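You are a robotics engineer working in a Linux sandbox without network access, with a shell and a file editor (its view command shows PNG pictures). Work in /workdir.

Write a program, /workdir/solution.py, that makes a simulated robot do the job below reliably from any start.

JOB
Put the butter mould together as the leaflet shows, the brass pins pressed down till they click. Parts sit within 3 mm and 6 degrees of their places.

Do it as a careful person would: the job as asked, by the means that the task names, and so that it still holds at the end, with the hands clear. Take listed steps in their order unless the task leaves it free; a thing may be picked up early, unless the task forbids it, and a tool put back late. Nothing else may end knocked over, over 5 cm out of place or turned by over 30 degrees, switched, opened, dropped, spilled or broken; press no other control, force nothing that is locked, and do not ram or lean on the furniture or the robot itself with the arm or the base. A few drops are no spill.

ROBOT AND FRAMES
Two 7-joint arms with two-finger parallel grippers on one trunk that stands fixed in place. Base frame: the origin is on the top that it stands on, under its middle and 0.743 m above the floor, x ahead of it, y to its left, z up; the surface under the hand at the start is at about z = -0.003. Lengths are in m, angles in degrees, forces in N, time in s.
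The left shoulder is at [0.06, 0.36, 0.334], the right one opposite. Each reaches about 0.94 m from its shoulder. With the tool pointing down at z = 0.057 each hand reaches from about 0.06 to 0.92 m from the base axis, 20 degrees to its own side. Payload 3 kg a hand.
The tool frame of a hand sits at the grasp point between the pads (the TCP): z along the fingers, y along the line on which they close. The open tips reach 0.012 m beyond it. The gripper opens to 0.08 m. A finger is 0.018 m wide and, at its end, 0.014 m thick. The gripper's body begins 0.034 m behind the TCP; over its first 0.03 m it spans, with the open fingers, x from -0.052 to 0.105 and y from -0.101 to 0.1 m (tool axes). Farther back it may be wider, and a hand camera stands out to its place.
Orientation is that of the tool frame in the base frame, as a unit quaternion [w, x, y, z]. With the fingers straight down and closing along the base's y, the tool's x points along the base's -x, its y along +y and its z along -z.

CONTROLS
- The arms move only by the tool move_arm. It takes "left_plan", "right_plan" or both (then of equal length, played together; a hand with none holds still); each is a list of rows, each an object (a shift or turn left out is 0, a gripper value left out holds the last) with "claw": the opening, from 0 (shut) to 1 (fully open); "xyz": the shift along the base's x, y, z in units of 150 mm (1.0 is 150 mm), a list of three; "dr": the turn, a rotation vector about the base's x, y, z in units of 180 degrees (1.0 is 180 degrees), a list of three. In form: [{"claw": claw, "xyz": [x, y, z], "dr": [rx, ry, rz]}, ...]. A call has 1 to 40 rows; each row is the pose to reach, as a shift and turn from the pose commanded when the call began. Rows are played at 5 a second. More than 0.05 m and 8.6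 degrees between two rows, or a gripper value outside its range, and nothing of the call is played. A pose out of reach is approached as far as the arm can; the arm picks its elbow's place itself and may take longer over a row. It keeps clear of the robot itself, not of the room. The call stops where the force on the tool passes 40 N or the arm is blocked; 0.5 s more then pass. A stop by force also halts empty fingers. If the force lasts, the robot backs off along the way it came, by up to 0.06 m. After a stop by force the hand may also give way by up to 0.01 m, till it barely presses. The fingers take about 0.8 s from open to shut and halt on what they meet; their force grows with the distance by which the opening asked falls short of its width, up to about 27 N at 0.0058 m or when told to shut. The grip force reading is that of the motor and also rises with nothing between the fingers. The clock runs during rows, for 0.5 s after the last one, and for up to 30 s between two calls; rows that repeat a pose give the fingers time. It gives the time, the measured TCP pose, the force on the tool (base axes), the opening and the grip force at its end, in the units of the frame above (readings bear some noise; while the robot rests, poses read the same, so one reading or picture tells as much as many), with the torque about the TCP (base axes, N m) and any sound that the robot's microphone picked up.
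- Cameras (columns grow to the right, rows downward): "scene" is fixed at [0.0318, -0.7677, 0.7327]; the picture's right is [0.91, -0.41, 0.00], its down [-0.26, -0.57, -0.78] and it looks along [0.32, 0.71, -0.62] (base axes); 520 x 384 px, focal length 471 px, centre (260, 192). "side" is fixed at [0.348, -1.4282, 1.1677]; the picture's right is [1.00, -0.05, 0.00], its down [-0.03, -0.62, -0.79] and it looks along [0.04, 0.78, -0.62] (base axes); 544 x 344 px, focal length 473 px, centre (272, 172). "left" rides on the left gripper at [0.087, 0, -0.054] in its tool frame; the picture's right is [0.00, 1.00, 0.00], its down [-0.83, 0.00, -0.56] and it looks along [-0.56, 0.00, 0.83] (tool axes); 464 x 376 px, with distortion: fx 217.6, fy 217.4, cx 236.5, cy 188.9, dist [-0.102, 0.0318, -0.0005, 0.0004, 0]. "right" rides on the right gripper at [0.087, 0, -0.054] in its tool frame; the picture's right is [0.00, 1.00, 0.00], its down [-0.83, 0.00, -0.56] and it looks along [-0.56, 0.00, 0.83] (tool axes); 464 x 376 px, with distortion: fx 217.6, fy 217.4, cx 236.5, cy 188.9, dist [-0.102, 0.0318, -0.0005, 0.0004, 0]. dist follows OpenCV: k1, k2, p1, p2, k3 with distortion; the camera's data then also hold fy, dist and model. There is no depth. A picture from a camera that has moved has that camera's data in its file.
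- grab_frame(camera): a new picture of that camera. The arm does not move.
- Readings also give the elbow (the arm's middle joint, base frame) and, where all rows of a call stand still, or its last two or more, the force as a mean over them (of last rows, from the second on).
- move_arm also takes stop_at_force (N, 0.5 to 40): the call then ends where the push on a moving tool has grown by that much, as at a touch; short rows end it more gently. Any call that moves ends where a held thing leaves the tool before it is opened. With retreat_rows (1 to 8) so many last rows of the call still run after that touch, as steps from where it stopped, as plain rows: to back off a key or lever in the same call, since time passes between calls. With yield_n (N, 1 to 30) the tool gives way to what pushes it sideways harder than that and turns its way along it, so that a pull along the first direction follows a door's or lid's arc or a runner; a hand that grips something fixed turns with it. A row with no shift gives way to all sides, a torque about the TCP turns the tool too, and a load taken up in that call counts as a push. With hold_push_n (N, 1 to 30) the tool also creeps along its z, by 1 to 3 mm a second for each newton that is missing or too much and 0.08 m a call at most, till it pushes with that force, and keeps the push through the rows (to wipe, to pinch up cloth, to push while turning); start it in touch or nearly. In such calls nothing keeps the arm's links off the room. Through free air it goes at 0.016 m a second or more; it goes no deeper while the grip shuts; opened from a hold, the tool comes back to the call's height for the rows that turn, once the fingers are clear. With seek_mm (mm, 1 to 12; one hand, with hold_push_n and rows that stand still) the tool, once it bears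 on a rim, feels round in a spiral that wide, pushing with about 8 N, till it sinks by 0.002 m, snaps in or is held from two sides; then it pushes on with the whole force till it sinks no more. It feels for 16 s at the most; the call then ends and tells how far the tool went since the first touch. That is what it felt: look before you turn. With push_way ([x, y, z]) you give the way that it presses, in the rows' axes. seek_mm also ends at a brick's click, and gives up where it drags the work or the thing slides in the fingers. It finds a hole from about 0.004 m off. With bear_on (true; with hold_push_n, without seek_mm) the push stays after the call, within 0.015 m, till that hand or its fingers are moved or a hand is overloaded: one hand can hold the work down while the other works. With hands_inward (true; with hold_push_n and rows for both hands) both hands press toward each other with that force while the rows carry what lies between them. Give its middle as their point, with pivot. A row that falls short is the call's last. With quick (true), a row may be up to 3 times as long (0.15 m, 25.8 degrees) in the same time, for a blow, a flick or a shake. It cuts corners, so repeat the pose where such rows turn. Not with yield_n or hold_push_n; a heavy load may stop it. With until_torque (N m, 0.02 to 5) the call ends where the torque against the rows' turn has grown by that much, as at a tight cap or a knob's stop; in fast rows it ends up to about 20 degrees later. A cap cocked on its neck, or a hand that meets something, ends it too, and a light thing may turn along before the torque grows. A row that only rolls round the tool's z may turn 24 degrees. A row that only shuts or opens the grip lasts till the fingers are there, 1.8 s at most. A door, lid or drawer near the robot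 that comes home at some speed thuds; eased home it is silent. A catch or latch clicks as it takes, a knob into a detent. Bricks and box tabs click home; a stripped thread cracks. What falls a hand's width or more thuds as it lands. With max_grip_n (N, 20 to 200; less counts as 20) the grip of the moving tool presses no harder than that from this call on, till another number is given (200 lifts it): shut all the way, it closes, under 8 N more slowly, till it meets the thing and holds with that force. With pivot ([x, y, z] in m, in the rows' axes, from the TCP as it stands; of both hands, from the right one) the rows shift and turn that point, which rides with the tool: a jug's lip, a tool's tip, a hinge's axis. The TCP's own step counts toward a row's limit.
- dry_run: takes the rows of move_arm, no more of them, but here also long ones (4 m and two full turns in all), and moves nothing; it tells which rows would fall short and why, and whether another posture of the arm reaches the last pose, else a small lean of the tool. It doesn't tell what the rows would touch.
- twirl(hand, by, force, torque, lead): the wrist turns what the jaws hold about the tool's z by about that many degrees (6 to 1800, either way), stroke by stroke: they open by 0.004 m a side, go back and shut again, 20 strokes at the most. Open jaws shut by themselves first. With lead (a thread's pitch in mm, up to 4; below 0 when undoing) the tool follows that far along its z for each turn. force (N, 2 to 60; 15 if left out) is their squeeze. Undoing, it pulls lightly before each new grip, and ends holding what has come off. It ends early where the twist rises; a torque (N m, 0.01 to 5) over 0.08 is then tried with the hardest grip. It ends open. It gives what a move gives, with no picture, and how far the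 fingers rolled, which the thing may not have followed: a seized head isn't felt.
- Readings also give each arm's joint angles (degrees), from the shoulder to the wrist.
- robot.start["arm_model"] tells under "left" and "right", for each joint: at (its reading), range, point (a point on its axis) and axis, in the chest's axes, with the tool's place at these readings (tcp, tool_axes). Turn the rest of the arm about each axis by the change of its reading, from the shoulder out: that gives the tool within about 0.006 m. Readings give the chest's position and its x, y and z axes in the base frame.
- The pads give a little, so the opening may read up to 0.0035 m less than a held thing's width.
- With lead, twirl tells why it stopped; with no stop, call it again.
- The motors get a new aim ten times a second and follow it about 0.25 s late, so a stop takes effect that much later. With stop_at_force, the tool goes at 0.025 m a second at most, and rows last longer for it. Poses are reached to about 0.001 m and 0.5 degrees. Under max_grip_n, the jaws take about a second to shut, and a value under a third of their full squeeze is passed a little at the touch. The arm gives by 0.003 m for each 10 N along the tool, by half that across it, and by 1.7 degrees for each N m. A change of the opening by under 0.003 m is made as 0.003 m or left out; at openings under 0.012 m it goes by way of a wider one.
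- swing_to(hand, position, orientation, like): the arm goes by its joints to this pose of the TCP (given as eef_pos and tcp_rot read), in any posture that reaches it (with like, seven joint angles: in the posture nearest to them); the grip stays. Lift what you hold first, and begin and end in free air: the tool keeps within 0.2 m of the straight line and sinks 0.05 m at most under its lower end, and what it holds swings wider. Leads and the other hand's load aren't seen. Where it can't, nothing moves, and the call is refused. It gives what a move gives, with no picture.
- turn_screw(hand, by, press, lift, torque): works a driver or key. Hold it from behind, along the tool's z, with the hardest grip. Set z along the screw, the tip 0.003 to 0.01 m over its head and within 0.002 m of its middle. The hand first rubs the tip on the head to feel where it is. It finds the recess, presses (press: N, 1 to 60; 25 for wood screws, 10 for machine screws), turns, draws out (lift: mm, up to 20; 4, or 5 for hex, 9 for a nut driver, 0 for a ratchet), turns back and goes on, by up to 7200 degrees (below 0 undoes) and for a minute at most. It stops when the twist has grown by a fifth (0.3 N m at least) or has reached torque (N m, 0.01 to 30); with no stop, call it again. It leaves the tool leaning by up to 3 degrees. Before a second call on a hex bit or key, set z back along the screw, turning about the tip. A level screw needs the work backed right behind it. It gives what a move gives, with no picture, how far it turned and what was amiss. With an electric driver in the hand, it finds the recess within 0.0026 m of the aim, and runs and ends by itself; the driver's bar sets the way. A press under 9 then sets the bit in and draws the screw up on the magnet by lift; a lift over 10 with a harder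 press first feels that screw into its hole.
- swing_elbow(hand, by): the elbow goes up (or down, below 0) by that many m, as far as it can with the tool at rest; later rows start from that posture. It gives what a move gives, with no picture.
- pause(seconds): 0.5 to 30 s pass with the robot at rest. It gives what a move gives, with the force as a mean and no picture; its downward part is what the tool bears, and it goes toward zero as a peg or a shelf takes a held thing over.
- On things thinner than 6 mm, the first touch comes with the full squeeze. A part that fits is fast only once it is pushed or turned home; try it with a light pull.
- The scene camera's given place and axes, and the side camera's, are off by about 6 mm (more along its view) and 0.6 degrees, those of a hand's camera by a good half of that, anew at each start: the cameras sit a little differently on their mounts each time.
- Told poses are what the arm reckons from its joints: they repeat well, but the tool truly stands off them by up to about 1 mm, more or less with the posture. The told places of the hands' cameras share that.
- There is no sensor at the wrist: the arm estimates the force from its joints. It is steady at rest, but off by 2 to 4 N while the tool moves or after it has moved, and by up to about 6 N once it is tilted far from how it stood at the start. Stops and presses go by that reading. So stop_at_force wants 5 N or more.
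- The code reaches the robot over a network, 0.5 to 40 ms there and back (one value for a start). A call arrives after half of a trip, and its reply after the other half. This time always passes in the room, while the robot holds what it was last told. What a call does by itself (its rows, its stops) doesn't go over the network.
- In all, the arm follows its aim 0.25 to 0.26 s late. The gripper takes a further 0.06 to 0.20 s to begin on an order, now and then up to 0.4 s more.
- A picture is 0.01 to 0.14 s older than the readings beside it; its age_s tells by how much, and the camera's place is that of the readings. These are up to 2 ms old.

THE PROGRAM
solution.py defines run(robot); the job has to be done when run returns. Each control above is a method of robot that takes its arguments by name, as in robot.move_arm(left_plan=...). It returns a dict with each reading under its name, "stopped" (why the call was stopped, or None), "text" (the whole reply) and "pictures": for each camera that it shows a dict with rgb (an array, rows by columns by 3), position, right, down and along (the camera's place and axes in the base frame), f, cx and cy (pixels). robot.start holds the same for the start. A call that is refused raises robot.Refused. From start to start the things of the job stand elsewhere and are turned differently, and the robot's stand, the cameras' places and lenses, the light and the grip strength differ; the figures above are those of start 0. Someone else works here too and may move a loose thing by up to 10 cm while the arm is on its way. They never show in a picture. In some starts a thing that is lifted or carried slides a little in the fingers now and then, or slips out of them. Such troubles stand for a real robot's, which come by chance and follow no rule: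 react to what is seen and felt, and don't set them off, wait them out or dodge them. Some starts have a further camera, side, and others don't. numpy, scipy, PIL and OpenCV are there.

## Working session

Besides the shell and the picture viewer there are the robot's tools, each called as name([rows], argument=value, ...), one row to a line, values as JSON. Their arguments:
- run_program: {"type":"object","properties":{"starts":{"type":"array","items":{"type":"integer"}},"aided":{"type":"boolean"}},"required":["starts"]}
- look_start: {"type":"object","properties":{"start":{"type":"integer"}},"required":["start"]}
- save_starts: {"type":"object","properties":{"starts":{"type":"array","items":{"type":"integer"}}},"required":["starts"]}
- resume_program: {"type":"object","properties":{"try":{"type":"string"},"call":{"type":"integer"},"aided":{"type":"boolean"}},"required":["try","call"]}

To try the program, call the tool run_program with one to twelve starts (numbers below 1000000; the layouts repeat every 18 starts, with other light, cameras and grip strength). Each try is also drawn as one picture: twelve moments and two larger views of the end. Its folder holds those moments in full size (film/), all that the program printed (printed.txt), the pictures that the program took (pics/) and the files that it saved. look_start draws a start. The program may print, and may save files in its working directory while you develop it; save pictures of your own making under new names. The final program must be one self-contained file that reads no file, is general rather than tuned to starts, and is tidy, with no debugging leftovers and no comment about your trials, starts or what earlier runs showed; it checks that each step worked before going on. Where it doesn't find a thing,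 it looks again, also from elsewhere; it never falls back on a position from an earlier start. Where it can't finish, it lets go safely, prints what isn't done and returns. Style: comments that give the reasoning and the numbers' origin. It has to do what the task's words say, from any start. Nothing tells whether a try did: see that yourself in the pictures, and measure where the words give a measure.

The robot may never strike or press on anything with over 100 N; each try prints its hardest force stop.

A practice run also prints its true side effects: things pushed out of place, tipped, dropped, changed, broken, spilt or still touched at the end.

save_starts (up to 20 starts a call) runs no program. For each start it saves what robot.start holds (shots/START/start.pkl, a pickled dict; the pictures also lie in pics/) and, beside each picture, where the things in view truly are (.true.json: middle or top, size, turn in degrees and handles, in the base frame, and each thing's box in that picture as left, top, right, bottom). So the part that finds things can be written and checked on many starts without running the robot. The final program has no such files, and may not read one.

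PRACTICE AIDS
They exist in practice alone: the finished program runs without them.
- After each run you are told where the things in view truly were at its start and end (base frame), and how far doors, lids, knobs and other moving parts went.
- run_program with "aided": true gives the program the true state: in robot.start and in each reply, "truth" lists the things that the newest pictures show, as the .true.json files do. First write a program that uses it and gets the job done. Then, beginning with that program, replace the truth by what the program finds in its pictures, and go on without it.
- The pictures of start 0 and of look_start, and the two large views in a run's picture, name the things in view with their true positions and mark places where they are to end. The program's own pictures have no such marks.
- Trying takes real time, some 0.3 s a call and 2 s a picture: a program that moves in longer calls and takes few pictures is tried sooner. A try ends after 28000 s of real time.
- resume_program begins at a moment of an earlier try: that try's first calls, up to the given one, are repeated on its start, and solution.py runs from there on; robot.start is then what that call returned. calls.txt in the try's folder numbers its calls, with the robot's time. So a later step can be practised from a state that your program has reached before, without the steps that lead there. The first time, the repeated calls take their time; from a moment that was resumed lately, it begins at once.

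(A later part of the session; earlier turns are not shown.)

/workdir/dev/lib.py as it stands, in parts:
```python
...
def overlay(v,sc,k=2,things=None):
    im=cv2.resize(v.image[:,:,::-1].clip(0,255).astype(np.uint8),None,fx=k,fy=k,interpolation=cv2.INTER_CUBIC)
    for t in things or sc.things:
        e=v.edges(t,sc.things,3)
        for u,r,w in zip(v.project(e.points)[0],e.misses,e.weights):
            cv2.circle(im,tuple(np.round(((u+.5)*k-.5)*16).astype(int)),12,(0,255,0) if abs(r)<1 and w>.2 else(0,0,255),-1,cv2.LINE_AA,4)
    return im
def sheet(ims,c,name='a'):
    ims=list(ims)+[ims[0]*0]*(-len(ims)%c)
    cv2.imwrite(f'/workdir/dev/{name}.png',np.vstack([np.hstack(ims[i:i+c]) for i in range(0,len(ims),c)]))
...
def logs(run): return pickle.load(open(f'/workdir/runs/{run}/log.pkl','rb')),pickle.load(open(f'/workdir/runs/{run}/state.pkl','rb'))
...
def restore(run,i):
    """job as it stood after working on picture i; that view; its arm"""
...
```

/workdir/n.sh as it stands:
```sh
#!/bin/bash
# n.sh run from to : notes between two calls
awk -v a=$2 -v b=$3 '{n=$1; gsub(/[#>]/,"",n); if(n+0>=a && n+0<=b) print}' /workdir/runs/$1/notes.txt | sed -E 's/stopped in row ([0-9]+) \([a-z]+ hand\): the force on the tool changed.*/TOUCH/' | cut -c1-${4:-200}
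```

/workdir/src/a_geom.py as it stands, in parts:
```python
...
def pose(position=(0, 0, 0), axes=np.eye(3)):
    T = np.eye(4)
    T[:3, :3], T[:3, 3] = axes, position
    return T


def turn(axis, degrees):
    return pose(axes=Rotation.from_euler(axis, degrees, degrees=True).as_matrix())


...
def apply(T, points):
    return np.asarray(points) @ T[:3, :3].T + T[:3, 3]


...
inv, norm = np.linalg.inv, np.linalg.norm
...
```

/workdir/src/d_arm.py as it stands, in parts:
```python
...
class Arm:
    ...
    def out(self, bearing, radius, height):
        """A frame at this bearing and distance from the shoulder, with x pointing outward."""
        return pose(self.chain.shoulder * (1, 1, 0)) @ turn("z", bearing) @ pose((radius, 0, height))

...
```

run_program(starts=[1,8,11,12,16,17,25,6], aided=true)

```text
start 1: the program ran to its end; ended at 508 s after 290 calls; force stops 0; side effects: none; picture: runs/013_start1/film.png
truly, at the start (base frame, m): butter mould base middle [0.272, -0.162, 0.009], turned 34.0 degrees; carved print block middle [0.485, -0.529, 0.009], turned -115.0 degrees; grooved side middle [0.242, 0.054, 0.038], turned 32.0 degrees; end piece middle [0.184, 0.24, 0.042], turned -69.0 degrees; wooden yoke middle [0.489, -0.399, 0.016], turned -17.0 degrees; grooved side middle [0.277, -0.002, 0.038], turned 32.0 degrees; end piece middle [0.204, 0.188, 0.042], turned -69.0 degrees; wooden yoke middle [0.444, -0.118, 0.016], turned 27.0 degrees; butter presser middle [0.447, -0.267, 0.038], turned 57.0 degrees; brass pin middle [0.268, 0.272, 0.057], turned -69.0 degrees; brass pin middle [0.288, 0.22, 0.057], turned -69.0 degrees; leaflet middle [0.582, -0.016, 0.131], turned -58.0 degrees; long drainer middle [0.26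, 0.026, 0.008], turned -58.0 degrees; short drainer middle [0.231, 0.228, 0.013], turned -69.0 degrees
truly, at the end (base frame, m): butter mould base middle [0.272, -0.162, 0.009], turned 34.0 degrees; carved print block middle [0.272, -0.162, 0.025], turned -146.0 degrees; grooved side middle [0.242, 0.054, 0.038], turned 32.0 degrees; end piece middle [0.184, 0.24, 0.042], turned -69.0 degrees; wooden yoke middle [0.489, -0.399, 0.016], turned -17.0 degrees; grooved side middle [0.277, -0.002, 0.038], turned 32.0 degrees; end piece middle [0.204, 0.188, 0.042], turned -69.0 degrees; wooden yoke middle [0.444, -0.118, 0.016], turned 27.0 degrees; butter presser middle [0.447, -0.267, 0.038], turned 57.0 degrees; brass pin middle [0.268, 0.272, 0.057], turned -69.0 degrees; brass pin middle [0.288, 0.22, 0.057], turned -69.0 degrees
Setback: things near the print block have been moved.
Setback: the print block does not sit in its place.
Setback: the print block slipped out of the fingers.
Setback: the print block was not found.
Setback: the print block was not found.
Setback: the print block was not found.
Setback: the print block was not found.
Setback: the print block was not found.
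Setback: the print block was not found.
Setback: the print block was not found.
Not done: print block, grooved side, end piece, yoke, brass pin, presser
cpu 82 calls 291 pics 74

start 8: the program ran to its end; ended at 1083 s after 776 calls; force stops 0; side effects: none; picture: runs/013_start8/film.png
truly, at the start (base frame, m): butter mould base middle [0.294, -0.203, 0.002], turned -146.0 degrees; carved print block middle [0.345, -0.345, 0.002], turned -61.0 degrees; grooved side middle [0.19, 0.024, 0.031], turned 26.0 degrees; end piece middle [0.112, 0.181, 0.035], turned -54.0 degrees; wooden yoke middle [0.509, -0.236, 0.009], turned -130.0 degrees; grooved side middle [0.219, -0.035, 0.031], turned 26.0 degrees; end piece middle [0.145, 0.135, 0.035], turned -54.0 degrees; wooden yoke middle [0.642, -0.39, 0.009], turned 11.0 degrees; butter presser middle [0.399, -0.062, 0.031], turned -79.0 degrees; brass pin middle [0.184, 0.234, 0.05], turned -54.0 degrees; brass pin middle [0.218, 0.189, 0.05], turned -54.0 degrees; leaflet middle [0.532, 0.068, 0.124], turned -57.0 degrees; long drainer middle [0.204, -0.005, 0.001], turned -64.0 degrees; short drainer middle [0.161, 0.182, 0.006], turned -54.0 degrees
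truly, at the end (base frame, m): butter mould base middle [0.295, -0.205, 0.002], turned -146.0 degrees; carved print block middle [0.295, -0.205, 0.019], turned -147.0 degrees; grooved side middle [0.276, -0.177, 0.037], turned -147.0 degrees; end piece middle [0.245, -0.239, 0.041], turned 33.0 degrees; wooden yoke middle [0.471, -0.219, 0.0], turned -6.0 degrees; grooved side middle [0.316, -0.237, 0.038], turned 34.0 degrees; end piece middle [0.346, -0.172, 0.041], turned 33.0 degrees; wooden yoke middle [0.413, -0.321, 0.009], turned 32.0 degrees; butter presser middle [0.399, -0.062, 0.031], turned -79.0 degrees; brass pin middle [0.2, 0.234, 0.05], turned -32.0 degrees; brass pin middle [0.248, 0.204, 0.05], turned -31.0 degrees
Setback: the left arm did not get the yoke into its place.
Setback: the left arm did not get the yoke into its place.
Setback: the right arm did not get the yoke into its place.
Setback: the right arm did not get the yoke into its place.
Setback: the left arm did not get the yoke into its place.
Setback: the left arm did not get the yoke into its place.
Setback: the left arm cannot reach down.
Setback: the left arm cannot reach down.
Setback: the left arm did not get the yoke into its place.
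Setback: the left arm cannot reach down.
Setback: the left arm cannot reach down.
Setback: the base is not where it was.
Setback: the left arm did not get the yoke into its place.
Setback: the left arm did not get the yoke into its place.
Not confirmed by the last look: the seat of a grooved side.
Not done: yoke, brass pin, presser
cpu 253 calls 777 pics 124

start 11: the program ran to its end; ended at 584 s after 422 calls; force stops 0; side effects: none; picture: runs/013_start11/film.png
truly, at the start (base frame, m): butter mould base middle [0.258, -0.27, 0.004], turned -169.0 degrees; carved print block middle [0.243, -0.387, 0.004], turned -177.0 degrees; grooved side middle [0.241, -0.049, 0.033], turned 31.0 degrees; end piece middle [0.229, 0.15, 0.037], turned -95.0 degrees; wooden yoke middle [0.311, -0.635, 0.011], turned 45.0 degrees; grooved side middle [0.275, -0.106, 0.033], turned 31.0 degrees; end piece middle [0.224, 0.094, 0.037], turned -95.0 degrees; wooden yoke middle [0.439, -0.736, 0.011], turned 8.0 degrees; butter presser middle [0.427, -0.449, 0.033], turned -157.0 degrees; brass pin middle [0.319, 0.142, 0.052], turned -95.0 degrees; brass pin middle [0.314, 0.086, 0.052], turned -95.0 degrees; leaflet middle [0.621, -0.12, 0.126], turned -81.0 degrees; long drainer middle [0.258, -0.077, 0.003], turned -59.0 degrees; short drainer middle [0.267, 0.118, 0.008], turned -95.0 degrees
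truly, at the end (base frame, m): butter mould base middle [0.299, -0.264, 0.004], turned 168.0 degrees; carved print block middle [0.299, -0.264, 0.02], turned 168.0 degrees; grooved side middle [0.306, -0.232, 0.039], turned 168.0 degrees; end piece middle [0.359, -0.277, 0.043], turned -12.0 degrees; wooden yoke middle [0.223, -0.248, 0.069], turned 168.0 degrees; grooved side middle [0.292, -0.296, 0.039], turned -12.0 degrees; end piece middle [0.24, -0.251, 0.043], turned 168.0 degrees; wooden yoke middle [0.377, -0.281, 0.069], turned 168.0 degrees; butter presser middle [0.3, -0.263, 0.071], turned 167.0 degrees; brass pin middle [0.376, -0.28, 0.054], turned -133.0 degrees; brass pin middle [0.223, -0.248, 0.054], turned 77.0 degrees
The butter mould is put together.
cpu 90 calls 423 pics 69

start 12: the program crashed; ended at 127 s after 92 calls; force stops 0; side effects: none; picture: runs/013_start12/film.png
truly, at the start (base frame, m): butter mould base middle [0.291, -0.032, 0.004], turned 33.0 degrees; carved print block middle [0.417, -0.079, 0.004], turned -142.0 degrees; grooved side middle [0.161, 0.094, 0.033], turned 32.0 degrees; end piece middle [0.156, 0.254, 0.037], turned -39.0 degrees; wooden yoke middle [0.63, -0.427, 0.011], turned 41.0 degrees; grooved side middle [0.196, 0.038, 0.033], turned 32.0 degrees; end piece middle [0.199, 0.219, 0.037], turned -39.0 degrees; wooden yoke middle [0.463, -0.518, 0.011], turned -82.0 degrees; butter presser middle [0.489, -0.289, 0.033], turned 46.0 degrees; brass pin middle [0.212, 0.324, 0.052], turned -39.0 degrees; brass pin middle [0.256, 0.289, 0.052], turned -39.0 degrees; leaflet middle [0.534, 0.083, 0.126], turned -58.0 degrees; short drainer middle [0.202, 0.268, 0.008],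 turned -39.0 degrees
truly, at the end (base frame, m): butter mould base middle [0.291, -0.032, 0.004], turned 33.0 degrees; carved print block middle [0.291, -0.032, 0.02], turned 34.0 degrees; grooved side middle [0.161, 0.094, 0.033], turned 32.0 degrees; end piece middle [0.156, 0.254, 0.037], turned -39.0 degrees; wooden yoke middle [0.63, -0.427, 0.011], turned 41.0 degrees; grooved side middle [0.196, 0.038, 0.033], turned 32.0 degrees; end piece middle [0.199, 0.219, 0.037], turned -39.0 degrees; wooden yoke middle [0.463, -0.518, 0.011], turned -82.0 degrees; butter presser middle [0.489, -0.289, 0.033], turned 46.0 degrees; brass pin middle [0.212, 0.324, 0.052], turned -39.0 degrees; brass pin middle [0.256, 0.289, 0.052], turned -39.0 degrees; long drainer middle [0.178, 0.066, 0.003], turned -58.0 degrees; leaflet middle [0.534, 0.083, 0.126], turned -58.0 degrees; short drainer middle [0.202, 0.268, 0.008], turned -39.0 degrees
Setback: things near the print block have been moved.
Setback: things near the print block have been moved.
Setback: the print block does not sit in its place.
cpu 17 calls 93 pics 22
Traceback (most recent call last):
  File "solution.py", line 1523, in run
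    try: _run(_Rec(robot))
         ~~~~^^^^^^^^^^^^^
  File "solution.py", line 1473, in run
    while steps and job.fit(*steps[0]):
                    ~~~~~~~^^^^^^^^^^^
  File "solution.py", line 1421, in fit
    self.advance(shape, seats)
    ~~~~~~~~~~~~^^^^^^^^^^^^^^
  File "solution.py", line 1401, in advance
    carry = self.plan(begun or parts, [s for s in seats if all(norm(s[:3, 3] - p) > 0.01 for p in taken)])
  File "solution.py", line 1207, in plan
    return self.plan_shift(part.parent, part.rest, shape)
           ~~~~~~~~~~~~~~~^^^^^^^^^^^^^^^^^^^^^^^^^^^^^^^
  File "solution.py", line 1250, in plan_shift
    room = np.max([clearance(hand, joined([others, moved(table.T, ROOM)]), 0.2) for hand in hands], 0)
ValueError: zero-size array to reduction operation maximum which has no identity

start 16: the program ran to its end; ended at 196 s after 152 calls; force stops 0; side effects: none; picture: runs/013_start16/film.png
truly, at the start (base frame, m): butter mould base middle [0.223, 0.225, 0.006], turned 77.0 degrees; carved print block middle [0.275, -0.021, 0.006], turned -96.0 degrees; grooved side middle [0.355, 0.462, 0.035], turned 1.0 degrees; end piece middle [0.179, 0.61, 0.039], turned -76.0 degrees; wooden yoke middle [0.458, -0.049, 0.013], turned -136.0 degrees; grooved side middle [0.356, 0.396, 0.035], turned 1.0 degrees; end piece middle [0.192, 0.556, 0.039], turned -76.0 degrees; wooden yoke middle [0.265, -0.169, 0.013], turned 48.0 degrees; butter presser middle [0.409, 0.201, 0.035], turned 56.0 degrees; brass pin middle [0.266, 0.632, 0.054], turned -76.0 degrees; brass pin middle [0.28, 0.578, 0.054], turned -76.0 degrees; leaflet middle [0.598, 0.303, 0.128], turned -88.0 degrees; short drainer middle [0.224, 0.593, 0.01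], turned -76.0 degrees
truly, at the end (base frame, m): butter mould base middle [0.223, 0.225, 0.006], turned 77.0 degrees; carved print block middle [0.223, 0.225, 0.023], turned 77.0 degrees; grooved side middle [0.355, 0.462, 0.035], turned 1.0 degrees; end piece middle [0.179, 0.61, 0.039], turned -76.0 degrees; wooden yoke middle [0.458, -0.049, 0.013], turned -136.0 degrees; grooved side middle [0.356, 0.396, 0.035], turned 1.0 degrees; end piece middle [0.192, 0.556, 0.039], turned -76.0 degrees; wooden yoke middle [0.265, -0.169, 0.013], turned 48.0 degrees; butter presser middle [0.409, 0.201, 0.035], turned 56.0 degrees; brass pin middle [0.266, 0.632, 0.054], turned -76.0 degrees; brass pin middle [0.28, 0.578, 0.054], turned -76.0 degrees
Setback: the leaflet was not found.
Setback: the leaflet was not found.
Setback: the leaflet was not found.
Setback: the left arm was refused its swing.
Setback: the left arm was refused its swing.
Setback: the left arm was refused its swing.
Setback: the left arm was refused its swing.
Setback: the left arm was refused its swing.
Setback: the left arm was refused its swing.
Setback: the left arm was refused its swing.
Setback: the left arm was refused its swing.
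Setback: the left arm was refused its swing.
Setback: the left arm was refused its swing.
Setback: the left arm was refused its swing.
Setback: the left arm was refused its swing.
Setback: the left arm was refused its swing.
Setback: the left arm was refused its swing.
Setback: the left arm was refused its swing.
Setback: the left arm was refused its swing.
Setback: the left arm was refused its swing.
Setback: the left arm was refused its swing.
Setback: the left arm was refused its swing.
Setback: the left arm was refused its swing.
Not done: grooved side, end piece, yoke, brass pin, presser
cpu 44 calls 153 pics 35

start 17: the program ran to its end; ended at 577 s after 387 calls; force stops 0; side effects: none; picture: runs/013_start17/film.png
truly, at the start (base frame, m): butter mould base middle [0.256, 0.227, 0.004], turned 131.0 degrees; carved print block middle [0.269, 0.009, 0.003], turned -73.0 degrees; grooved side middle [0.341, 0.469, 0.033], turned -14.0 degrees; end piece middle [0.293, 0.627, 0.037], turned -99.0 degrees; wooden yoke middle [0.37, -0.246, 0.011], turned 125.0 degrees; grooved side middle [0.325, 0.405, 0.033], turned -14.0 degrees; end piece middle [0.284, 0.572, 0.037], turned -99.0 degrees; wooden yoke middle [0.442, 0.012, 0.011], turned 1.0 degrees; butter presser middle [0.457, 0.187, 0.033], turned -29.0 degrees; brass pin middle [0.382, 0.612, 0.051], turned -99.0 degrees; brass pin middle [0.372, 0.557, 0.051], turned -99.0 degrees; leaflet middle [0.653, 0.173, 0.125], turned -97.0 degrees; short drainer middle [0.328, 0.593, 0.008], turned -99.0 degrees; long drainer middle [0.333, 0.437, 0.003], turned -104.0 degrees
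truly, at the end (base frame, m): butter mould base middle [0.256, 0.227, 0.004], turned 131.0 degrees; carved print block middle [0.256, 0.227, 0.02], turned -49.0 degrees; grooved side middle [0.281, 0.248, 0.039], turned 131.0 degrees; end piece middle [0.295, 0.182, 0.043], turned -50.0 degrees; wooden yoke middle [0.206, 0.287, 0.069], turned 130.0 degrees; grooved side middle [0.231, 0.206, 0.039], turned -50.0 degrees; end piece middle [0.217, 0.273, 0.043], turned -49.0 degrees; wooden yoke middle [0.334, 0.134, 0.011], turned 130.0 degrees; butter presser middle [0.457, 0.187, 0.033], turned -29.0 degrees; brass pin middle [0.382, 0.612, 0.051], turned -99.0 degrees; brass pin middle [0.343, 0.125, 0.013], turned -138.0 degrees
Setback: the left arm did not get the brass pin into its place.
Setback: no way was found to bring the brass pin to its seat.
Setback: no way was found to bring the brass pin to its seat.
Setback: no way was found to bring the brass pin to its seat.
Setback: no way was found to bring the brass pin to its seat.
Setback: no way was found to bring the brass pin to its seat.
Setback: no way was found to bring the brass pin to its seat.
Setback: no way was found to bring the brass pin to its seat.
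Setback: no way was found to bring the brass pin to its seat.
Setback: no way was found to bring the brass pin to its seat.
Setback: no way was found to bring the brass pin to its seat.
Setback: no way was found to bring the brass pin to its seat.
Setback: no way was found to bring the brass pin to its seat.
Setback: no way was found to bring the brass pin to its seat.
Setback: no way was found to bring the brass pin to its seat.
Setback: no way was found to bring the brass pin to its seat.
Setback: no way was found to bring the brass pin to its seat.
Setback: no way was found to bring the brass pin to its seat.
Setback: no way was found to bring the brass pin to its seat.
Setback: no way was found to bring the brass pin to its seat.
Not confirmed by the last look: the seat of a yoke.
Not done: brass pin, presser
cpu 282 calls 388 pics 65

start 25: the program ran to its end; ended at 1599 s after 997 calls; force stops 0; side effects: none; picture: runs/013_start25/film.png
truly, at the start (base frame, m): butter mould base middle [0.273, -0.286, 0.003], turned 45.0 degrees; carved print block middle [0.497, -0.186, 0.003], turned -116.0 degrees; grooved side middle [0.123, -0.072, 0.032], turned 49.0 degrees; end piece middle [0.062, 0.126, 0.036], turned -24.0 degrees; wooden yoke middle [0.706, -0.274, 0.01], turned -116.0 degrees; grooved side middle [0.173, -0.115, 0.032], turned 49.0 degrees; end piece middle [0.113, 0.103, 0.036], turned -24.0 degrees; wooden yoke middle [0.618, -0.533, 0.01], turned -23.0 degrees; butter presser middle [0.407, -0.408, 0.032], turned -45.0 degrees; brass pin middle [0.099, 0.208, 0.051], turned -24.0 degrees; brass pin middle [0.15, 0.185, 0.051], turned -24.0 degrees; leaflet middle [0.574, 0.015, 0.125], turned -53.0 degrees
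truly, at the end (base frame, m): butter mould base middle [0.307, -0.269, 0.003], turned 67.0 degrees; carved print block middle [0.306, -0.27, 0.019], turned -112.0 degrees; grooved side middle [0.271, -0.254, 0.039], turned -113.0 degrees; end piece middle [0.283, -0.326, 0.042], turned -113.0 degrees; wooden yoke middle [0.3, -0.309, 0.065], turned 97.0 degrees; grooved side middle [0.342, -0.284, 0.039], turned 67.0 degrees; end piece middle [0.331, -0.213, 0.042], turned 68.0 degrees; wooden yoke middle [0.618, -0.533, 0.01], turned -23.0 degrees; butter presser middle [0.407, -0.408, 0.032], turned -45.0 degrees; brass pin middle [0.099, 0.208, 0.051], turned -24.0 degrees; brass pin middle [0.15, 0.185, 0.051], turned -24.0 degrees
Setback: the grooved side does not sit in its place.
Setback: the grooved side does not sit in its place.
Setback: the grooved side does not sit in its place.
Setback: the grooved side does not sit in its place.
Setback: the grooved side does not sit in its place.
Setback: the grooved side does not sit in its place.
Setback: the right arm was refused its swing.
Setback: the right arm was refused its swing.
Setback: the right arm was refused its swing.
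Setback: the right arm was refused its swing.
Setback: the right arm was refused its swing.
Setback: the right arm was refused its swing.
Setback: the right arm did not get the yoke into its place.
Setback: the base is not where it was.
Setback: the right arm did not get the yoke into its place.
Setback: the base is not where it was.
Setback: the base is not where it was.
Setback: the base is not where it was.
Setback: the base is not where it was.
Setback: the base is not where it was.
Setback: the left arm was stopped on its way.
Setback: the yoke was not found.
Setback: the yoke was not found.
Setback: the yoke was not found.
Setback: the yoke was not found.
Setback: the yoke was not found.
Setback: the yoke was not found.
Setback: the yoke was not found.
Setback: the yoke was not found.
Setback: the yoke was not found.
Setback: the yoke was not found.
Not confirmed by the last look: the seat of a grooved side.
Not confirmed by the last look: the seat of a grooved side.
Not done: yoke, brass pin, presser
cpu 278 calls 998 pics 182

start 6: the program ran to its end; ended at 621 s after 439 calls; force stops 0; side effects: none; picture: runs/013_start6/film.png
truly, at the start (base frame, m): butter mould base middle [0.233, -0.232, 0.004], turned 7.0 degrees; carved print block middle [0.283, -0.395, 0.003], turned -165.0 degrees; grooved side middle [0.353, 0.048, 0.033], turned -3.0 degrees; end piece middle [0.181, 0.18, 0.037], turned -83.0 degrees; wooden yoke middle [0.481, -0.243, 0.011], turned 136.0 degrees; grooved side middle [0.35, -0.018, 0.033], turned -3.0 degrees; end piece middle [0.188, 0.125, 0.037], turned -83.0 degrees; wooden yoke middle [0.404, -0.485, 0.011], turned 95.0 degrees; butter presser middle [0.398, -0.11, 0.033], turned 20.0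 degrees; brass pin middle [0.27, 0.191, 0.051], turned -83.0 degrees; brass pin middle [0.277, 0.136, 0.051], turned -83.0 degrees; long drainer middle [0.351, 0.015, 0.003], turned -93.0 degrees; leaflet middle [0.64, -0.189, 0.125], turned -77.0 degrees; short drainer middle [0.224, 0.157, 0.008], turned -83.0 degrees
truly, at the end (base frame, m): butter mould base middle [0.231, -0.231, 0.004], turned 6.0 degrees; carved print block middle [0.232, -0.231, 0.02], turned 6.0 degrees; grooved side middle [0.235, -0.264, 0.039], turned 6.0 degrees; end piece middle [0.291, -0.224, 0.043], turned 6.0 degrees; wooden yoke middle [0.31, -0.223, 0.069], turned 7.0 degrees; grooved side middle [0.228, -0.198, 0.039], turned -174.0 degrees; end piece middle [0.172, -0.237, 0.043], turned 6.0 degrees; wooden yoke middle [0.155, -0.239, 0.069], turned -174.0 degrees; butter presser middle [0.398, -0.11, 0.033], turned 20.0 degrees; brass pin middle [0.27, 0.191, 0.051], turned -83.0 degrees; brass pin middle [0.155, -0.239, 0.058], turned 68.0 degrees
Setback: the print block does not sit in its place.
Setback: the print block does not sit in its place.
Setback: the left arm did not make the pin click.
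Setback: the left arm cannot reach down.
Setback: the left arm cannot reach down.
Setback: no way was found to bring the brass pin to its seat.
Setback: no way was found to bring the brass pin to its seat.
Setback: no way was found to bring the brass pin to its seat.
Setback: no way was found to bring the brass pin to its seat.
Setback: no way was found to bring the brass pin to its seat.
Setback: no way was found to bring the brass pin to its seat.
Setback: no way was found to bring the brass pin to its seat.
Setback: no way was found to bring the brass pin to its seat.
Setback: no way was found to bring the brass pin to its seat.
Setback: no way was found to bring the brass pin to its seat.
Setback: no way was found to bring the brass pin to its seat.
Setback: no way was found to bring the brass pin to its seat.
Setback: no way was found to bring the brass pin to its seat.
Setback: no way was found to bring the brass pin to its seat.
Setback: no way was found to bring the brass pin to its seat.
Setback: no way was found to bring the brass pin to its seat.
Setback: no way was found to bring the brass pin to its seat.
Not done: brass pin, presser
cpu 253 calls 440 pics 72
```

```bash
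cd /workdir && cat dev/s0.txt dev/s1.txt | grep -c . ; cat dev/s0.txt dev/s1.txt | grep -E "XXX|!|Error"; for r in 1 12 6; do echo == $r; grep -E "^[0-9]+> " runs/013_start$r/notes.txt | head -40 | grep -vE "table|discover" | sed -E 's/(calibrated.{130}).*/\1/' | cut -c1-170 | head -17; done
```

```text
91
 4/14  bl:l2  si:l0 r0  pi:r0 r1  yo:r0 r1  pi:r0 l1!Tfree way  pr:l0  sw 28 29s
14/ 8  bl:l0  si:l1 l6  pi:[sh r20 br 40/24][sh r1 en 14/0][sh r1 en 14/0][sh r1 en 14/0][sh r1 en 14/0][sh r1 en 14/0]XXX(['lr', '']>['lr', 'lr']) XXX(['']>['lr'])  yo:l0 l0  pi:r2 r5  pr:l0  sw 31 56s
11/ 2  bl:l0  si:r0 l1  pi:r1!Tfree way r2  yo:r0 r3  pi:r0 l1  pr:l0  sw 30 90s
 6/11  bl:l0  si:l0 l0  pi:r1!Tfree way r7>l0  yo:l0 r3  pi:r1 r2  pr:l0  sw 34 38s
25/ 2  bl:l0  si:r0 r5!Tfree way  pi:[sh r2 en 40/-24]r1 l4  yo:r0 r3  pi:r1 l1  pr:l0  sw 35 32s
11/ 8  bl:l0  si:l0 l2  pi:[sh r2 en 40/24][ba l0 gr 40/24]r2!Tfree way l4  yo:r1 r4  pi:r1 r3  pr:l0  sw 33 46s
13/ 8  bl:l0  si:l1 r3  pi:[sh r2 en 20/24]r3!Tfree way r8!Tfree way>l2  yo:l0 r8>l3  pi:r1 r5  pr:l0  sw 49 72s
 1/14  bl:r2  si:l0 l0  pi:l0 l1  yo:r0 l3  pi:r0!Tmake way l0  pr:l1  sw 34 31s
25/ 0  bl:l0  si:r1 l2  pi:r0 r3!Tfree way  yo:r0 r3  pi:r0 l2  pr:l0  sw 34 37s
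17/10  bl:r0  si:r2 l3  pi:[ba r0 gr 40/24]l4 l16!Tfree way>r0  yo:r0 r1  pi:l1 l3  pr:r0  sw 40 53s
 4/ 1  bl:l0  si:l0 r0  pi:[sh r20 br 40/24][sh r1 en 27/-0]r1 r3  yo:l0 r1  pi:r1 r1!Pfree way  pr:l0!Tfree way!Pfree way  sw 30 59s
== 1
45> calibrated [0 0 -1.2 -0 -0 0] [2.62 -2.16 -2.45 0.27 -0.29 -0.25] [3.18 1.45 0.92 0.27 -0.03 0.42] <base off[-0.7 5.5 -0 -0 0 -3] err[-0.2 -
45> plan right <print off[1.7 2 0.2 0 0 4.1] err[-0.5 0.4 0.8 -0.4 0]> 1.95 [-0 0 -0.022 0 0.244 0] seat [0 0 0.017]
49> track <print off[1.4 2.2 -0.1 0 0 4.1] err[-0.9 0.4 0.5 -0.4 0]> 0.96 135
49> aim <print off[1.4 2.2 -0.1 0 0 4.1] err[-0.9 0.4 0.5 -0.4 0]> 0.96 135
53> track <print off[7 4.6 0.1 0 -0 3.9] err[0.1 0.5 0.6 0.4 0]> 0.77 91
53> aim <print off[7 4.6 0.1 0 -0 3.9] err[0.1 0.5 0.6 0.4 0]> 0.77 91
53> SETBACK things near the print block have been moved
54> plan right <print off[7 4.6 0.1 0 -0 3.9] err[0.1 0.5 0.6 0.4 0]> 1.84 [-0 0 -0.022 0 0.244 0] seat [0 0 0.017]
58> track <print off[6.9 4.7 -0.1 -0 0 3.4] err[-0 0.5 0.5 -0.1 0]> 0.96 135
58> aim <print off[6.9 4.7 -0.1 -0 0 3.4] err[-0 0.5 0.5 -0.1 0]> 0.96 135
62> track <print off[6.7 4.5 0.1 0 -0 3.5] err[-0 0.3 0.6 0 0]> 0.97 187
62> aim <print off[6.7 4.5 0.1 0 -0 3.5] err[-0 0.3 0.6 0 0]> 0.97 187
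71> held <print off[0.3 0.2 -0.3 0.1 -0.5 0] err[0.2 0.1 1.5 -0.2 0]> 0.77 0.77
71> track <base off[-0.8 5.7 -0.1 0 -0 -2.9] err[-0.5 -0.2 0.7 -0.4 0]> 0.92 192
75> held <print off[0.4 0.1 -0.4 0.1 -0.4 0] err[-0.7 -0.3 1 0.3 0]> 0.89 0.87
75> track <base off[-0.7 5.5 -0.2 0 -0 -3] err[-0.3 -0.4 0.6 -0.5 0]> 0.87 377
79> short 0.68 <print off[0.4 0.1 -0.4 0.1 -0.4 0] err[0.1 0.1 1.5 -0.2 0]>
== 12
45> calibrated [-0 0 -6.97 0 0 -0] [-3.78 -0.62 -3.9 0 0.22 -0.04] [0.83 2.25 -0.52 0.46 0.36 0.04] <base off[-1.7 1.3 -0.2 0 -0 1] err[0.2 -0.3
45> plan right <print off[-1.2 -0.4 0.2 0 -0 -0.2] err[-0.5 -0 -0 0.3 0]> 1.00 [-0 0 -0.025 0 0 0] seat [0 0 0.017]
49> track <print off[-1 -0.3 0.1 0 -0 -0.2] err[-0.4 0.2 -0.1 0.3 0]> 0.95 137
49> aim <print off[-1 -0.3 0.1 0 -0 -0.2] err[-0.4 0.2 -0.1 0.3 0]> 0.95 137
53> track <print off[4.4 2.2 0.4 -0 0.1 -0.2] err[12.3 10.5 0.2 0.3 0]> 0.58 217
53> aim <print off[4.4 2.2 0.4 -0 0.1 -0.2] err[12.3 10.5 0.2 0.3 0]> 0.58 217
53> SETBACK things near the print block have been moved
54> plan right <print off[4.4 2.2 0.4 -0 0.1 -0.2] err[12.3 10.5 0.2 0.3 0]> 1.00 [-0 0 -0.025 0 0 3.142] seat [0 0 0.017]
58> track <print off[-0.5 -2.1 0.3 -0 0 29.8] err[0.4 0.4 0.1 0.3 0]> 0.96 130
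58> aim <print off[-0.5 -2.1 0.3 -0 0 29.8] err[0.4 0.4 0.1 0.3 0]> 0.96 130
58> SETBACK things near the print block have been moved
59> plan right <print off[-0.5 -2.1 0.3 -0 0 29.8] err[0.4 0.4 0.1 0.3 0]> 1.00 [-0 0 -0.025 0 0 3.142] seat [0 0 0.017]
63> track <print off[-0.6 -2 0.3 -0 0 29.8] err[0.3 0.5 0.1 0.3 0]> 0.96 136
63> aim <print off[-0.6 -2 0.3 -0 0 29.8] err[0.3 0.5 0.1 0.3 0]> 0.96 136
67> track <print off[-0.5 -2.3 0.2 -0 0 29.8] err[0.5 0.2 -0 0.3 0]> 0.97 184
67> aim <print off[-0.5 -2.3 0.2 -0 0 29.8] err[0.5 0.2 -0 0.3 0]> 0.97 184
76> held <print off[-0.9 0.3 -0.1 0 -0.5 0] err[-0.1 0.4 1 -0.5 0]> 0.73 0.73
== 6
45> calibrated [-0 0 -8.06 0 0 0] [3.64 -5.38 -1.41 -0.19 -0.18 -0.15] [-0.1 -0.91 -4.23 -0 -0.05 0.2] <base off[-4.8 4.8 0 0.1 0 0.5] err[0.5 0
45> plan left <print off[-0.4 0 0.2 0 0 33] err[-0.1 0.2 -0.1 -0 0]> 0.85 [-0.017 0 -0.019 0 0 0] seat [0 0 0.017]
50> track <print off[-0 -0.1 0.2 0 -0 33] err[0.2 0.1 -0.2 0 0]> 0.95 147
50> aim <print off[-0 -0.1 0.2 0 -0 33] err[0.2 0.1 -0.2 0 0]> 0.95 147
54> track <print off[-0.2 -0.1 0.2 0 -0.1 33] err[0 0.1 -0.1 0 0]> 0.96 203
54> aim <print off[-0.2 -0.1 0.2 0 -0.1 33] err[0 0.1 -0.1 0 0]> 0.96 203
64> held <print off[0.2 0.1 -0.7 0 -0.4 -0.1] err[0.4 0.4 -0.2 -0.1 0]> 0.70 0.69
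64> track <base off[-4.7 4.7 -0.1 0 -0 0.5] err[0.6 0.2 -1.2 -0.5 0]> 0.94 202
68> held <print off[0.5 0.4 -0.4 0 -0.2 -0.1] err[0.3 -0.1 -0.2 -0.4 0]> 0.91 0.91
68> track <base off[-5.2 4.8 -0.3 0 -0.1 0.5] err[0.1 0.2 -1.4 -0.5 0]> 0.85 296
72> short 0.48 <print off[0.5 0.4 -0.4 0 -0.2 -0.1] err[-0.5 0.1 -0.7 0.1 0]>
76> track <base off[-4.7 5.3 -0.2 -0 -0.1 0.3] err[0.5 0.8 -1.3 0.3 0]> 0.85 639
76> seat <print off[1.6 0.6 -2.5 1.7 0.3 -0] err[2.1 0.2 -3.5 0.3 0]> 0.82
79> seat <print off[-1.3 0.2 -2.5 0 2.9 -0.6] err[-0.4 -0.2 -3.3 -0.3 0]> 0.85
79> SETBACK the print block does not sit in its place
80> plan left <print off[-1.3 0.2 -2.5 0 2.9 -0.6] err[-0.4 -0.2 -3.3 -0.3 0]> 1.05 [-0 0 -0.025 0 0 0] seat [0 0 0.017]
84> track <base off[-4.6 5.3 0.1 0 -0 0.3] err[0.6 0.8 -0.9 0.3 0]> 0.92 518
```

```bash
cd /workdir && for r in 8 25; do echo == $r; grep -E "^[0-9]+> (plan|short|seat|SETB)" runs/013_start$r/notes.txt | cut -c1-150 | sed -n 4,24p; done
```

```text
== 8
78> plan left <grooved off[0.1 -0.1 0.1 -0.1 -0.3 0] err[0.4 -0.2 1.2 -0.3 0]> 0.00 [-0 0 -0.052 0 0 0] seat [0 -0.033 0.014]
103> short -0.79 <grooved off[0.3 -0 0.8 -0.1 -0.2 0] err[0.7 0.4 0.5 -0.2 0]>
107> seat <grooved off[1.4 -0.3 -0.7 -0.1 -0.7 -0] err[1.2 0.6 0.9 -0.3 0]> 0.72
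108> plan left <grooved off[-0.1 -0.2 0.2 -0.2 0.1 -0] err[0.7 0.2 1.3 -0.3 0]> 0.23 [-0 0 -0.052 0 0 3.142] seat [0 0.033 0.014]
133> short -1.31 <grooved off[-0.1 -0.2 0.1 -0.3 0.1 0.1] err[0.4 -0.4 0.6 -0.1 0]>
137> seat <grooved off[0.4 -0.1 -1.2 0.1 -0.4 0] err[0.8 0.9 0.5 -0.1 0]> 0.76
138> plan right <end off[-0.2 0.1 0 -0.2 -0.1 0.2] err[0.9 0.4 1.4 0.7 0]> 0.00 [-0 0 -0.044 -0 0 -1.571] DRAG [0.082 0.325 0]
159> plan right <end off[-0.1 0.1 0.2 -0.1 -0 -0] err[-0.4 -0.8 1.1 -2.4 0]> 0.77 [-0 0 -0.044 -0 0 -1.571] seat [0.06 0 0.022]
184> short -0.07 <end off[-0.2 -0.3 -0.2 -0.1 -0 -0.1] err[0.5 0.3 0.5 -0.2 1]>
188> seat <end off[-0 0.9 0.8 -0.3 -0 -0.4] err[-0 0.7 2.5 -0.6 0]> 0.81
189> plan left <end off[-0.2 0.1 0.1 -0 -0.2 0.2] err[-0.6 -1.1 1.1 0.7 0]> 3.66 [-0 0 -0.048 -0.546 0.546 1.501] seat [-0.06 0 0.022]
216> short 1.51 <end off[2.2 -0 1 -0.1 3.7 0.1] err[0.9 0.3 0.7 -0 3]>
220> seat <end off[0.2 -0.6 1 0.4 0.2 0.1] err[0.4 -0 2.5 -0.2 0]> 0.84
221> plan left <yoke off[2.1 0.4 0.1 -0 -0 -0.3] err[0.3 0.5 1.6 -0.3 0]> 0.00 [-0 0 -0.034 0 0 1.571] seat [0.078 0 0.058]
246> short 9.90 <yoke off[-1.5 -0.2 0.2 -0.2 -0.9 -0.1] err[-1.2 2.2 -0.2 -0.4 11]>
253> short 10.39 <yoke off[-7.3 -0.2 -1.4 -0.1 -12 -0.2] err[-1 1.9 0.3 0.7 9]>
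260> short 17.30 <yoke off[-12.1 -0.2 -2.8 -0.3 -20.9 0.1] err[0.2 0.1 -0.4 -0.3 2]>
267> short 18.08 <yoke off[-12.3 -0.2 -2.9 -0.2 -21.6 0.1] err[0 0.1 0 -0.4 2]>
268> SETBACK the left arm did not get the yoke into its place
269> plan left <yoke off[-12.3 -0.2 -2.9 -0.2 -21.6 0.1] err[0 -0.2 0.3 -0.3 2]> 5.91 [-0 -0 -0.033 -0.292 0.299 1.549] TABLE [0.12 -0.18 0]
280> short -0.46 <yoke off[-12.6 -0.2 -3.7 -0.3 -22.7 0.1] err[0.5 0.3 1 -0 0]>
== 25
80> plan left <grooved off[-0.2 0 0.5 -0.1 0.5 0] err[0 -0.1 2.2 0.5 0]> 0.03 [-0 0 -0.052 0 0 3.142] seat [0 -0.033 0.014]
105> short 0.10 <grooved off[-0.5 -0.1 0.3 -0.2 -0.2 0] err[-0.4 -0 2.2 0.1 0]>
109> seat <grooved off[-2.3 0.5 -2.3 0.5 2.2 -0.2] err[-0.8 -0 -0.5 0.2 0]> 0.78
110> seat <grooved off[-2.2 0.7 -2.1 0.7 2.1 -0.2] err[-0.8 0.1 -0.4 0.2 0]> 0.77
110> SETBACK the grooved side does not sit in its place
111> plan left <grooved off[-2.2 0.7 -2.1 0.7 2.1 -0.2] err[-0.8 0.1 -0.4 0.2 0]> 0.03 [-0 0 -0.052 0 0 3.142] seat [0 -0.033 0.014]
137> short -0.72 <grooved off[1.4 -0.1 -2.2 -0.2 1.6 0] err[0.6 -0.1 1.5 0.4 0]>
141> seat <grooved off[-2.2 1.1 -2.7 0.5 2.4 0.1] err[-0.2 -0 -1 0.4 0]> 0.79
142> seat <grooved off[-2.2 1.2 -2.7 0.6 2.4 0.1] err[-0.2 -0 -1 0.4 0]> 0.80
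142> SETBACK the grooved side does not sit in its place
143> plan left <grooved off[-2.2 1.2 -2.7 0.6 2.4 0.1] err[-0.2 -0 -1 0.4 0]> 0.04 [-0 0 -0.052 0 0 3.142] seat [0 -0.033 0.014]
169> short -2.24 <grooved off[2.6 0.2 -0.4 0.4 2.3 0.1] err[0.5 0.1 -1 0.2 0]>
173> seat <grooved off[-2.4 1.1 -2.3 0.5 2.2 0] err[-0.7 0.2 -0.5 0.3 0]> 0.76
174> seat <grooved off[-2.5 1.1 -2.3 0.5 2.3 0] err[-0.7 0.2 -0.4 0.3 0]> 0.78
174> SETBACK the grooved side does not sit in its place
175> plan left <grooved off[-2.5 1.1 -2.3 0.5 2.3 0] err[-0.7 0.2 -0.4 0.3 0]> 0.04 [-0 0 -0.052 0 0 3.142] seat [0 -0.033 0.014]
201> short -0.73 <grooved off[0.7 0 -0.4 0 0.6 0.1] err[0.2 0.6 1.4 0.2 0]>
205> seat <grooved off[-2.3 -0.2 -2.3 0.1 2.2 0] err[-0.5 0.3 -0.7 0.4 0]> 0.79
206> seat <grooved off[-2.3 -0.2 -2.3 0.1 2.2 0] err[-0.5 0.3 -0.7 0.4 0]> 0.80
206> SETBACK the grooved side does not sit in its place
207> plan left <grooved off[-2.3 -0.2 -2.3 0.1 2.2 0] err[-0.5 0.3 -0.7 0.4 0]> 0.03 [-0 0 -0.052 0 0 3.142] seat [0 -0.033 0.014]
```

```bash
cd /workdir && ./n.sh 013_start8 207 220 170; ./n.sh 013_start8 238 247 170; ./n.sh 013_start25 100 109 170; cd dev; cat >> lib.py <<'EOF'
def truths(run,calls,names=('side','end','yoke','pin','block','presser')):
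    """true poses of the parts on the base, in its frame"""
    L,S=logs(run)
    for i in calls:
        tr=L[i][2].get('truth',[]);b=[t for t in tr if 'base' in t['name']]
        if not b:continue
        B=inv(pose([*b[0]['centre'][:2],b[0]['foot_top_z'][0]])@turn('z',b[0]['yaw']));out=[]
        for t in tr:
            p=apply(B,t['centre'])*1e3
            if any(n in t['name'] for n in names) and abs(p[0])<110 and abs(p[1])<60:out.append('%s(%.0f %.0f %.0f y%.0f t%.0f)'%(t['name'].split()[-1][:3],*p,(t['yaw']-b[0]['yaw']+90)%180-90,t['tilt']))
        print(i,*out)
def pics(run,a=0,b=9999): return [i for i,l in enumerate(logs(run)[0]) if l[0]=='grab_frame' and a<=i<=b]
EOF
python -c "
from lib import *
truths('013_start8',pics('013_start8',105,250));truths('013_start25',pics('013_start25',100,112))
ims=[]
for r,i in(('013_start8',220),('013_start8',242),('013_start25',109),('013_start6',76)):
    j,v,a=restore(r,i);ims.append(overlay(v,j.scene))
sheet(ims,2)"
```

```text
208> held <end off[1.1 -0 0.6 -0.1 2.9 0.2] err[1.4 -0.5 0.8 -0.4 1]> 0.64 0.62
208> track <base off[2.5 5.7 0.2 0.2 -0 1.8] err[1.3 0.2 1.7 -0.2 0]> 0.81 330
  #210 move l 293.40 [244.4 -237.3 122.6] [62 53 13 67 -0 96 17] [1 0.5 -0.7] 10.10   
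212> held <end off[2.2 -0 1 -0.1 3.7 0.1] err[0.5 0.5 1.2 -0 2]> 0.66 0.65
212> track <base off[2 5.9 -0.3 0.1 -0 1.7] err[0.9 0.2 1.2 -0.3 0]> 0.70 418
  #214 move l 297.70 [244 -236.7 121.9] [57 54 20 69 -5 95 20] [1.1 -0.9 -1] 10.10   
  #215 move l 298.40 [244.1 -236.8 120.6] [57 54 20 69 -6 95 19] [1.6 0.7 -0.7] 10.10   
  #216 move l 303.40 [244.5 -237 62.7] [58 59 19 69 -6 89 19] [1.4 -0.4 -0.1] 10.10 TOUCH
216> short 1.51 <end off[2.2 -0 1 -0.1 3.7 0.1] err[0.9 0.3 0.7 -0 3]>
  #217 move l 304.40 [244.6 -237 62.6] [58 59 19 69 -6 89 19] [1.8 -0.5 -0.4] 25.90   
  #218 move l 306.30 [245 -236.8 122.8] [57 53 20 70 -5 94 19] [1.2 0.6 -2.2] 25.90   
220> track <base off[2.3 5.8 -0 0.1 0.1 1.7] err[1.1 0.2 1.4 -0.3 0]> 0.62 500
220> seat <end off[0.2 -0.6 1 0.4 0.2 0.1] err[0.4 -0 2.5 -0.2 0]> 0.84
238> held <yoke off[-1.5 -0.1 0.3 -0.2 -0.9 -0] err[0.4 -0.1 0.8 -0.3 0]> 0.77 0.77
238> track <base off[2.5 6.6 -0.1 0.1 -0.1 1.9] err[0.9 1 1.4 -0.1 0]> 0.70 370
  #240 move l 333.80 [359.4 -158.5 111.7] [59 27 1 116 -0 37 4] [-0.2 0.2 0.6] 17.30   
242> held <yoke off[-1.5 -0.2 0.2 -0.2 -0.9 -0.1] err[0.5 -0.3 0.3 0.1 0]> 0.90 0.89
242> track <base off[2 6.9 0.4 0.1 -0.1 1.9] err[0.3 1 1.8 -0.1 0]> 0.69 481
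  #244 move l 338.40 [358.9 -159.4 111.3] [59 27 1 116 -0 38 4] [0.7 0.2 -0.5] 17.30   
  #245 move l 339.20 [359.5 -158.5 111.4] [59 27 1 116 -1 38 4] [0.3 -0.6 -0.7] 17.30   
  #246 move l 341.30 [358.4 -158.8 95] [59 29 1 116 -1 36 4] [-0.3 1.8 -2.8] 17.30 TOUCH
246> short 9.90 <yoke off[-1.5 -0.2 0.2 -0.2 -0.9 -0.1] err[-1.2 2.2 -0.2 -0.4 11]>
  #247 move l 342.20 [358 -158.3 112] [59 27 1 116 -1 38 4] [-0.3 -0.4 -2.3] 17.30   
101> held <grooved off[-0.5 -0.1 0.3 -0.2 -0.2 0] err[-0 -0.4 1.7 -0 0]> 0.54 0.53
101> track <base off[1 7.9 -0.1 -0.1 0 -2.6] err[0.3 -0.4 2 0.4 0]> 0.78 324
  #103 move l 141.50 [297 -309.3 88.8] [69 46 2 87 -2 48 -63] [-0.1 -0.1 -0.9] 14.10   
  #104 move l 142.20 [297.8 -309.3 88] [69 46 2 86 -2 48 -63] [-0.4 0.7 -0.6] 14.10   
  #105 move l 145.00 [297 -309.9 60.5] [69 49 2 86 -2 45 -63] [-1.2 2.6 3.9] 14.10   
105> short 0.10 <grooved off[-0.5 -0.1 0.3 -0.2 -0.2 0] err[-0.4 -0 2.2 0.1 0]>
  #106 move l 146.70 [296.9 -309.8 60.4] [69 49 2 86 -2 45 -63] [-0.8 1.1 0.6] 30.00   
  #107 move l 148.60 [297.2 -309.5 118.8] [68 43 3 87 -3 50 -63] [0.2 0.6 -1.6] 30.00   
109> track <base off[1.3 7.9 -0.4 0.1 -0 -2.7] err[0.6 -0.3 1.7 0.3 0]> 0.81 601
109> seat <grooved off[-2.3 0.5 -2.3 0.5 2.2 -0.2] err[-0.8 -0 -0.5 0.2 0]> 0.78
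107 blo(1 1 28 y0 t0) sid(-0 34 46 y0 t0)
112 blo(1 1 28 y0 t0) sid(-0 34 46 y0 t0)
116 blo(1 1 28 y0 t0) sid(-0 34 46 y0 t0)
125 blo(1 1 28 y0 t0) sid(-0 -32 167 y0 t0) sid(-0 34 46 y0 t0)
129 blo(1 1 28 y0 t0) sid(-0 -32 77 y0 t0) sid(-0 34 46 y0 t0)
137 blo(0 0 28 y0 t0) sid(-0 -32 46 y0 t0) sid(-1 33 46 y0 t0)
145 blo(0 0 28 y0 t0) sid(-0 -32 46 y0 t0) sid(-1 33 46 y0 t0)
149 blo(0 0 28 y0 t0) sid(-0 -32 46 y0 t0) sid(-1 33 46 y0 t0)
158 blo(0 0 28 y0 t0) sid(-0 -32 46 y0 t0) sid(-1 33 46 y0 t0)
163 blo(0 0 28 y0 t0) sid(-0 -32 46 y0 t0) sid(-1 33 46 y0 t0)
167 blo(0 0 28 y0 t0) sid(-0 -32 46 y0 t0) sid(-1 33 46 y0 t0)
176 blo(0 0 28 y0 t0) sid(-0 -32 46 y0 t0) sid(-1 33 46 y0 t0) pie(-62 1 171 y0 t0)
180 blo(0 0 28 y0 t0) sid(-0 -32 46 y0 t0) sid(-1 33 46 y0 t0) pie(-60 -0 113 y0 t1)
188 blo(0 0 28 y0 t0) sid(-1 -33 46 y0 t0) sid(-1 33 46 y0 t0) pie(-60 -0 50 y0 t0)
194 blo(0 0 28 y0 t0) sid(-1 -33 46 y0 t0) sid(-1 33 46 y0 t0) pie(-60 -0 50 y0 t0)
198 blo(0 0 28 y0 t0) sid(-1 -33 46 y0 t0) sid(-1 33 46 y0 t0) pie(-60 -0 50 y0 t0)
208 blo(0 0 28 y0 t0) sid(-1 -33 46 y0 t0) pie(61 -1 171 y0 t1) sid(-1 33 46 y0 t0) pie(-60 -0 50 y0 t0)
212 blo(0 0 28 y0 t0) sid(-1 -33 46 y0 t0) pie(60 0 111 y0 t2) sid(-1 33 46 y0 t0) pie(-60 -0 50 y0 t0)
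220 blo(0 0 28 y0 t0) sid(-0 -32 46 y0 t0) pie(60 1 50 y0 t0) sid(-0 39 47 y0 t12) pie(-60 -0 50 y0 t0)
225 blo(0 0 28 y0 t0) sid(-0 -32 46 y0 t0) pie(60 1 50 y0 t0) sid(-0 39 47 y0 t12) pie(-60 -0 50 y0 t0)
229 blo(0 0 28 y0 t0) sid(-0 -32 46 y0 t0) pie(60 1 50 y0 t0) sid(-0 39 47 y0 t12) pie(-60 -0 50 y0 t0)
238 blo(0 0 28 y0 t0) sid(-0 -32 46 y0 t0) pie(60 1 50 y0 t0) yok(-78 2 196 y0 t0) sid(-0 39 47 y0 t12) pie(-60 -0 50 y0 t0)
242 blo(0 0 28 y0 t0) sid(-0 -32 46 y0 t0) pie(60 1 50 y0 t0) yok(-79 -1 104 y0 t0) sid(-0 39 47 y0 t12) pie(-60 -0 50 y0 t0)
249 blo(0 0 28 y0 t0) sid(-1 -33 46 y0 t0) pie(60 1 50 y0 t0) yok(-78 1 106 y0 t11) sid(-0 39 47 y0 t12) pie(-61 1 50 y0 t0)
101 blo(-1 -1 27 y0 t0) sid(0 -33 75 y0 t0)
109 blo(-1 -1 27 y0 t0) sid(0 -34 46 y0 t0)
```

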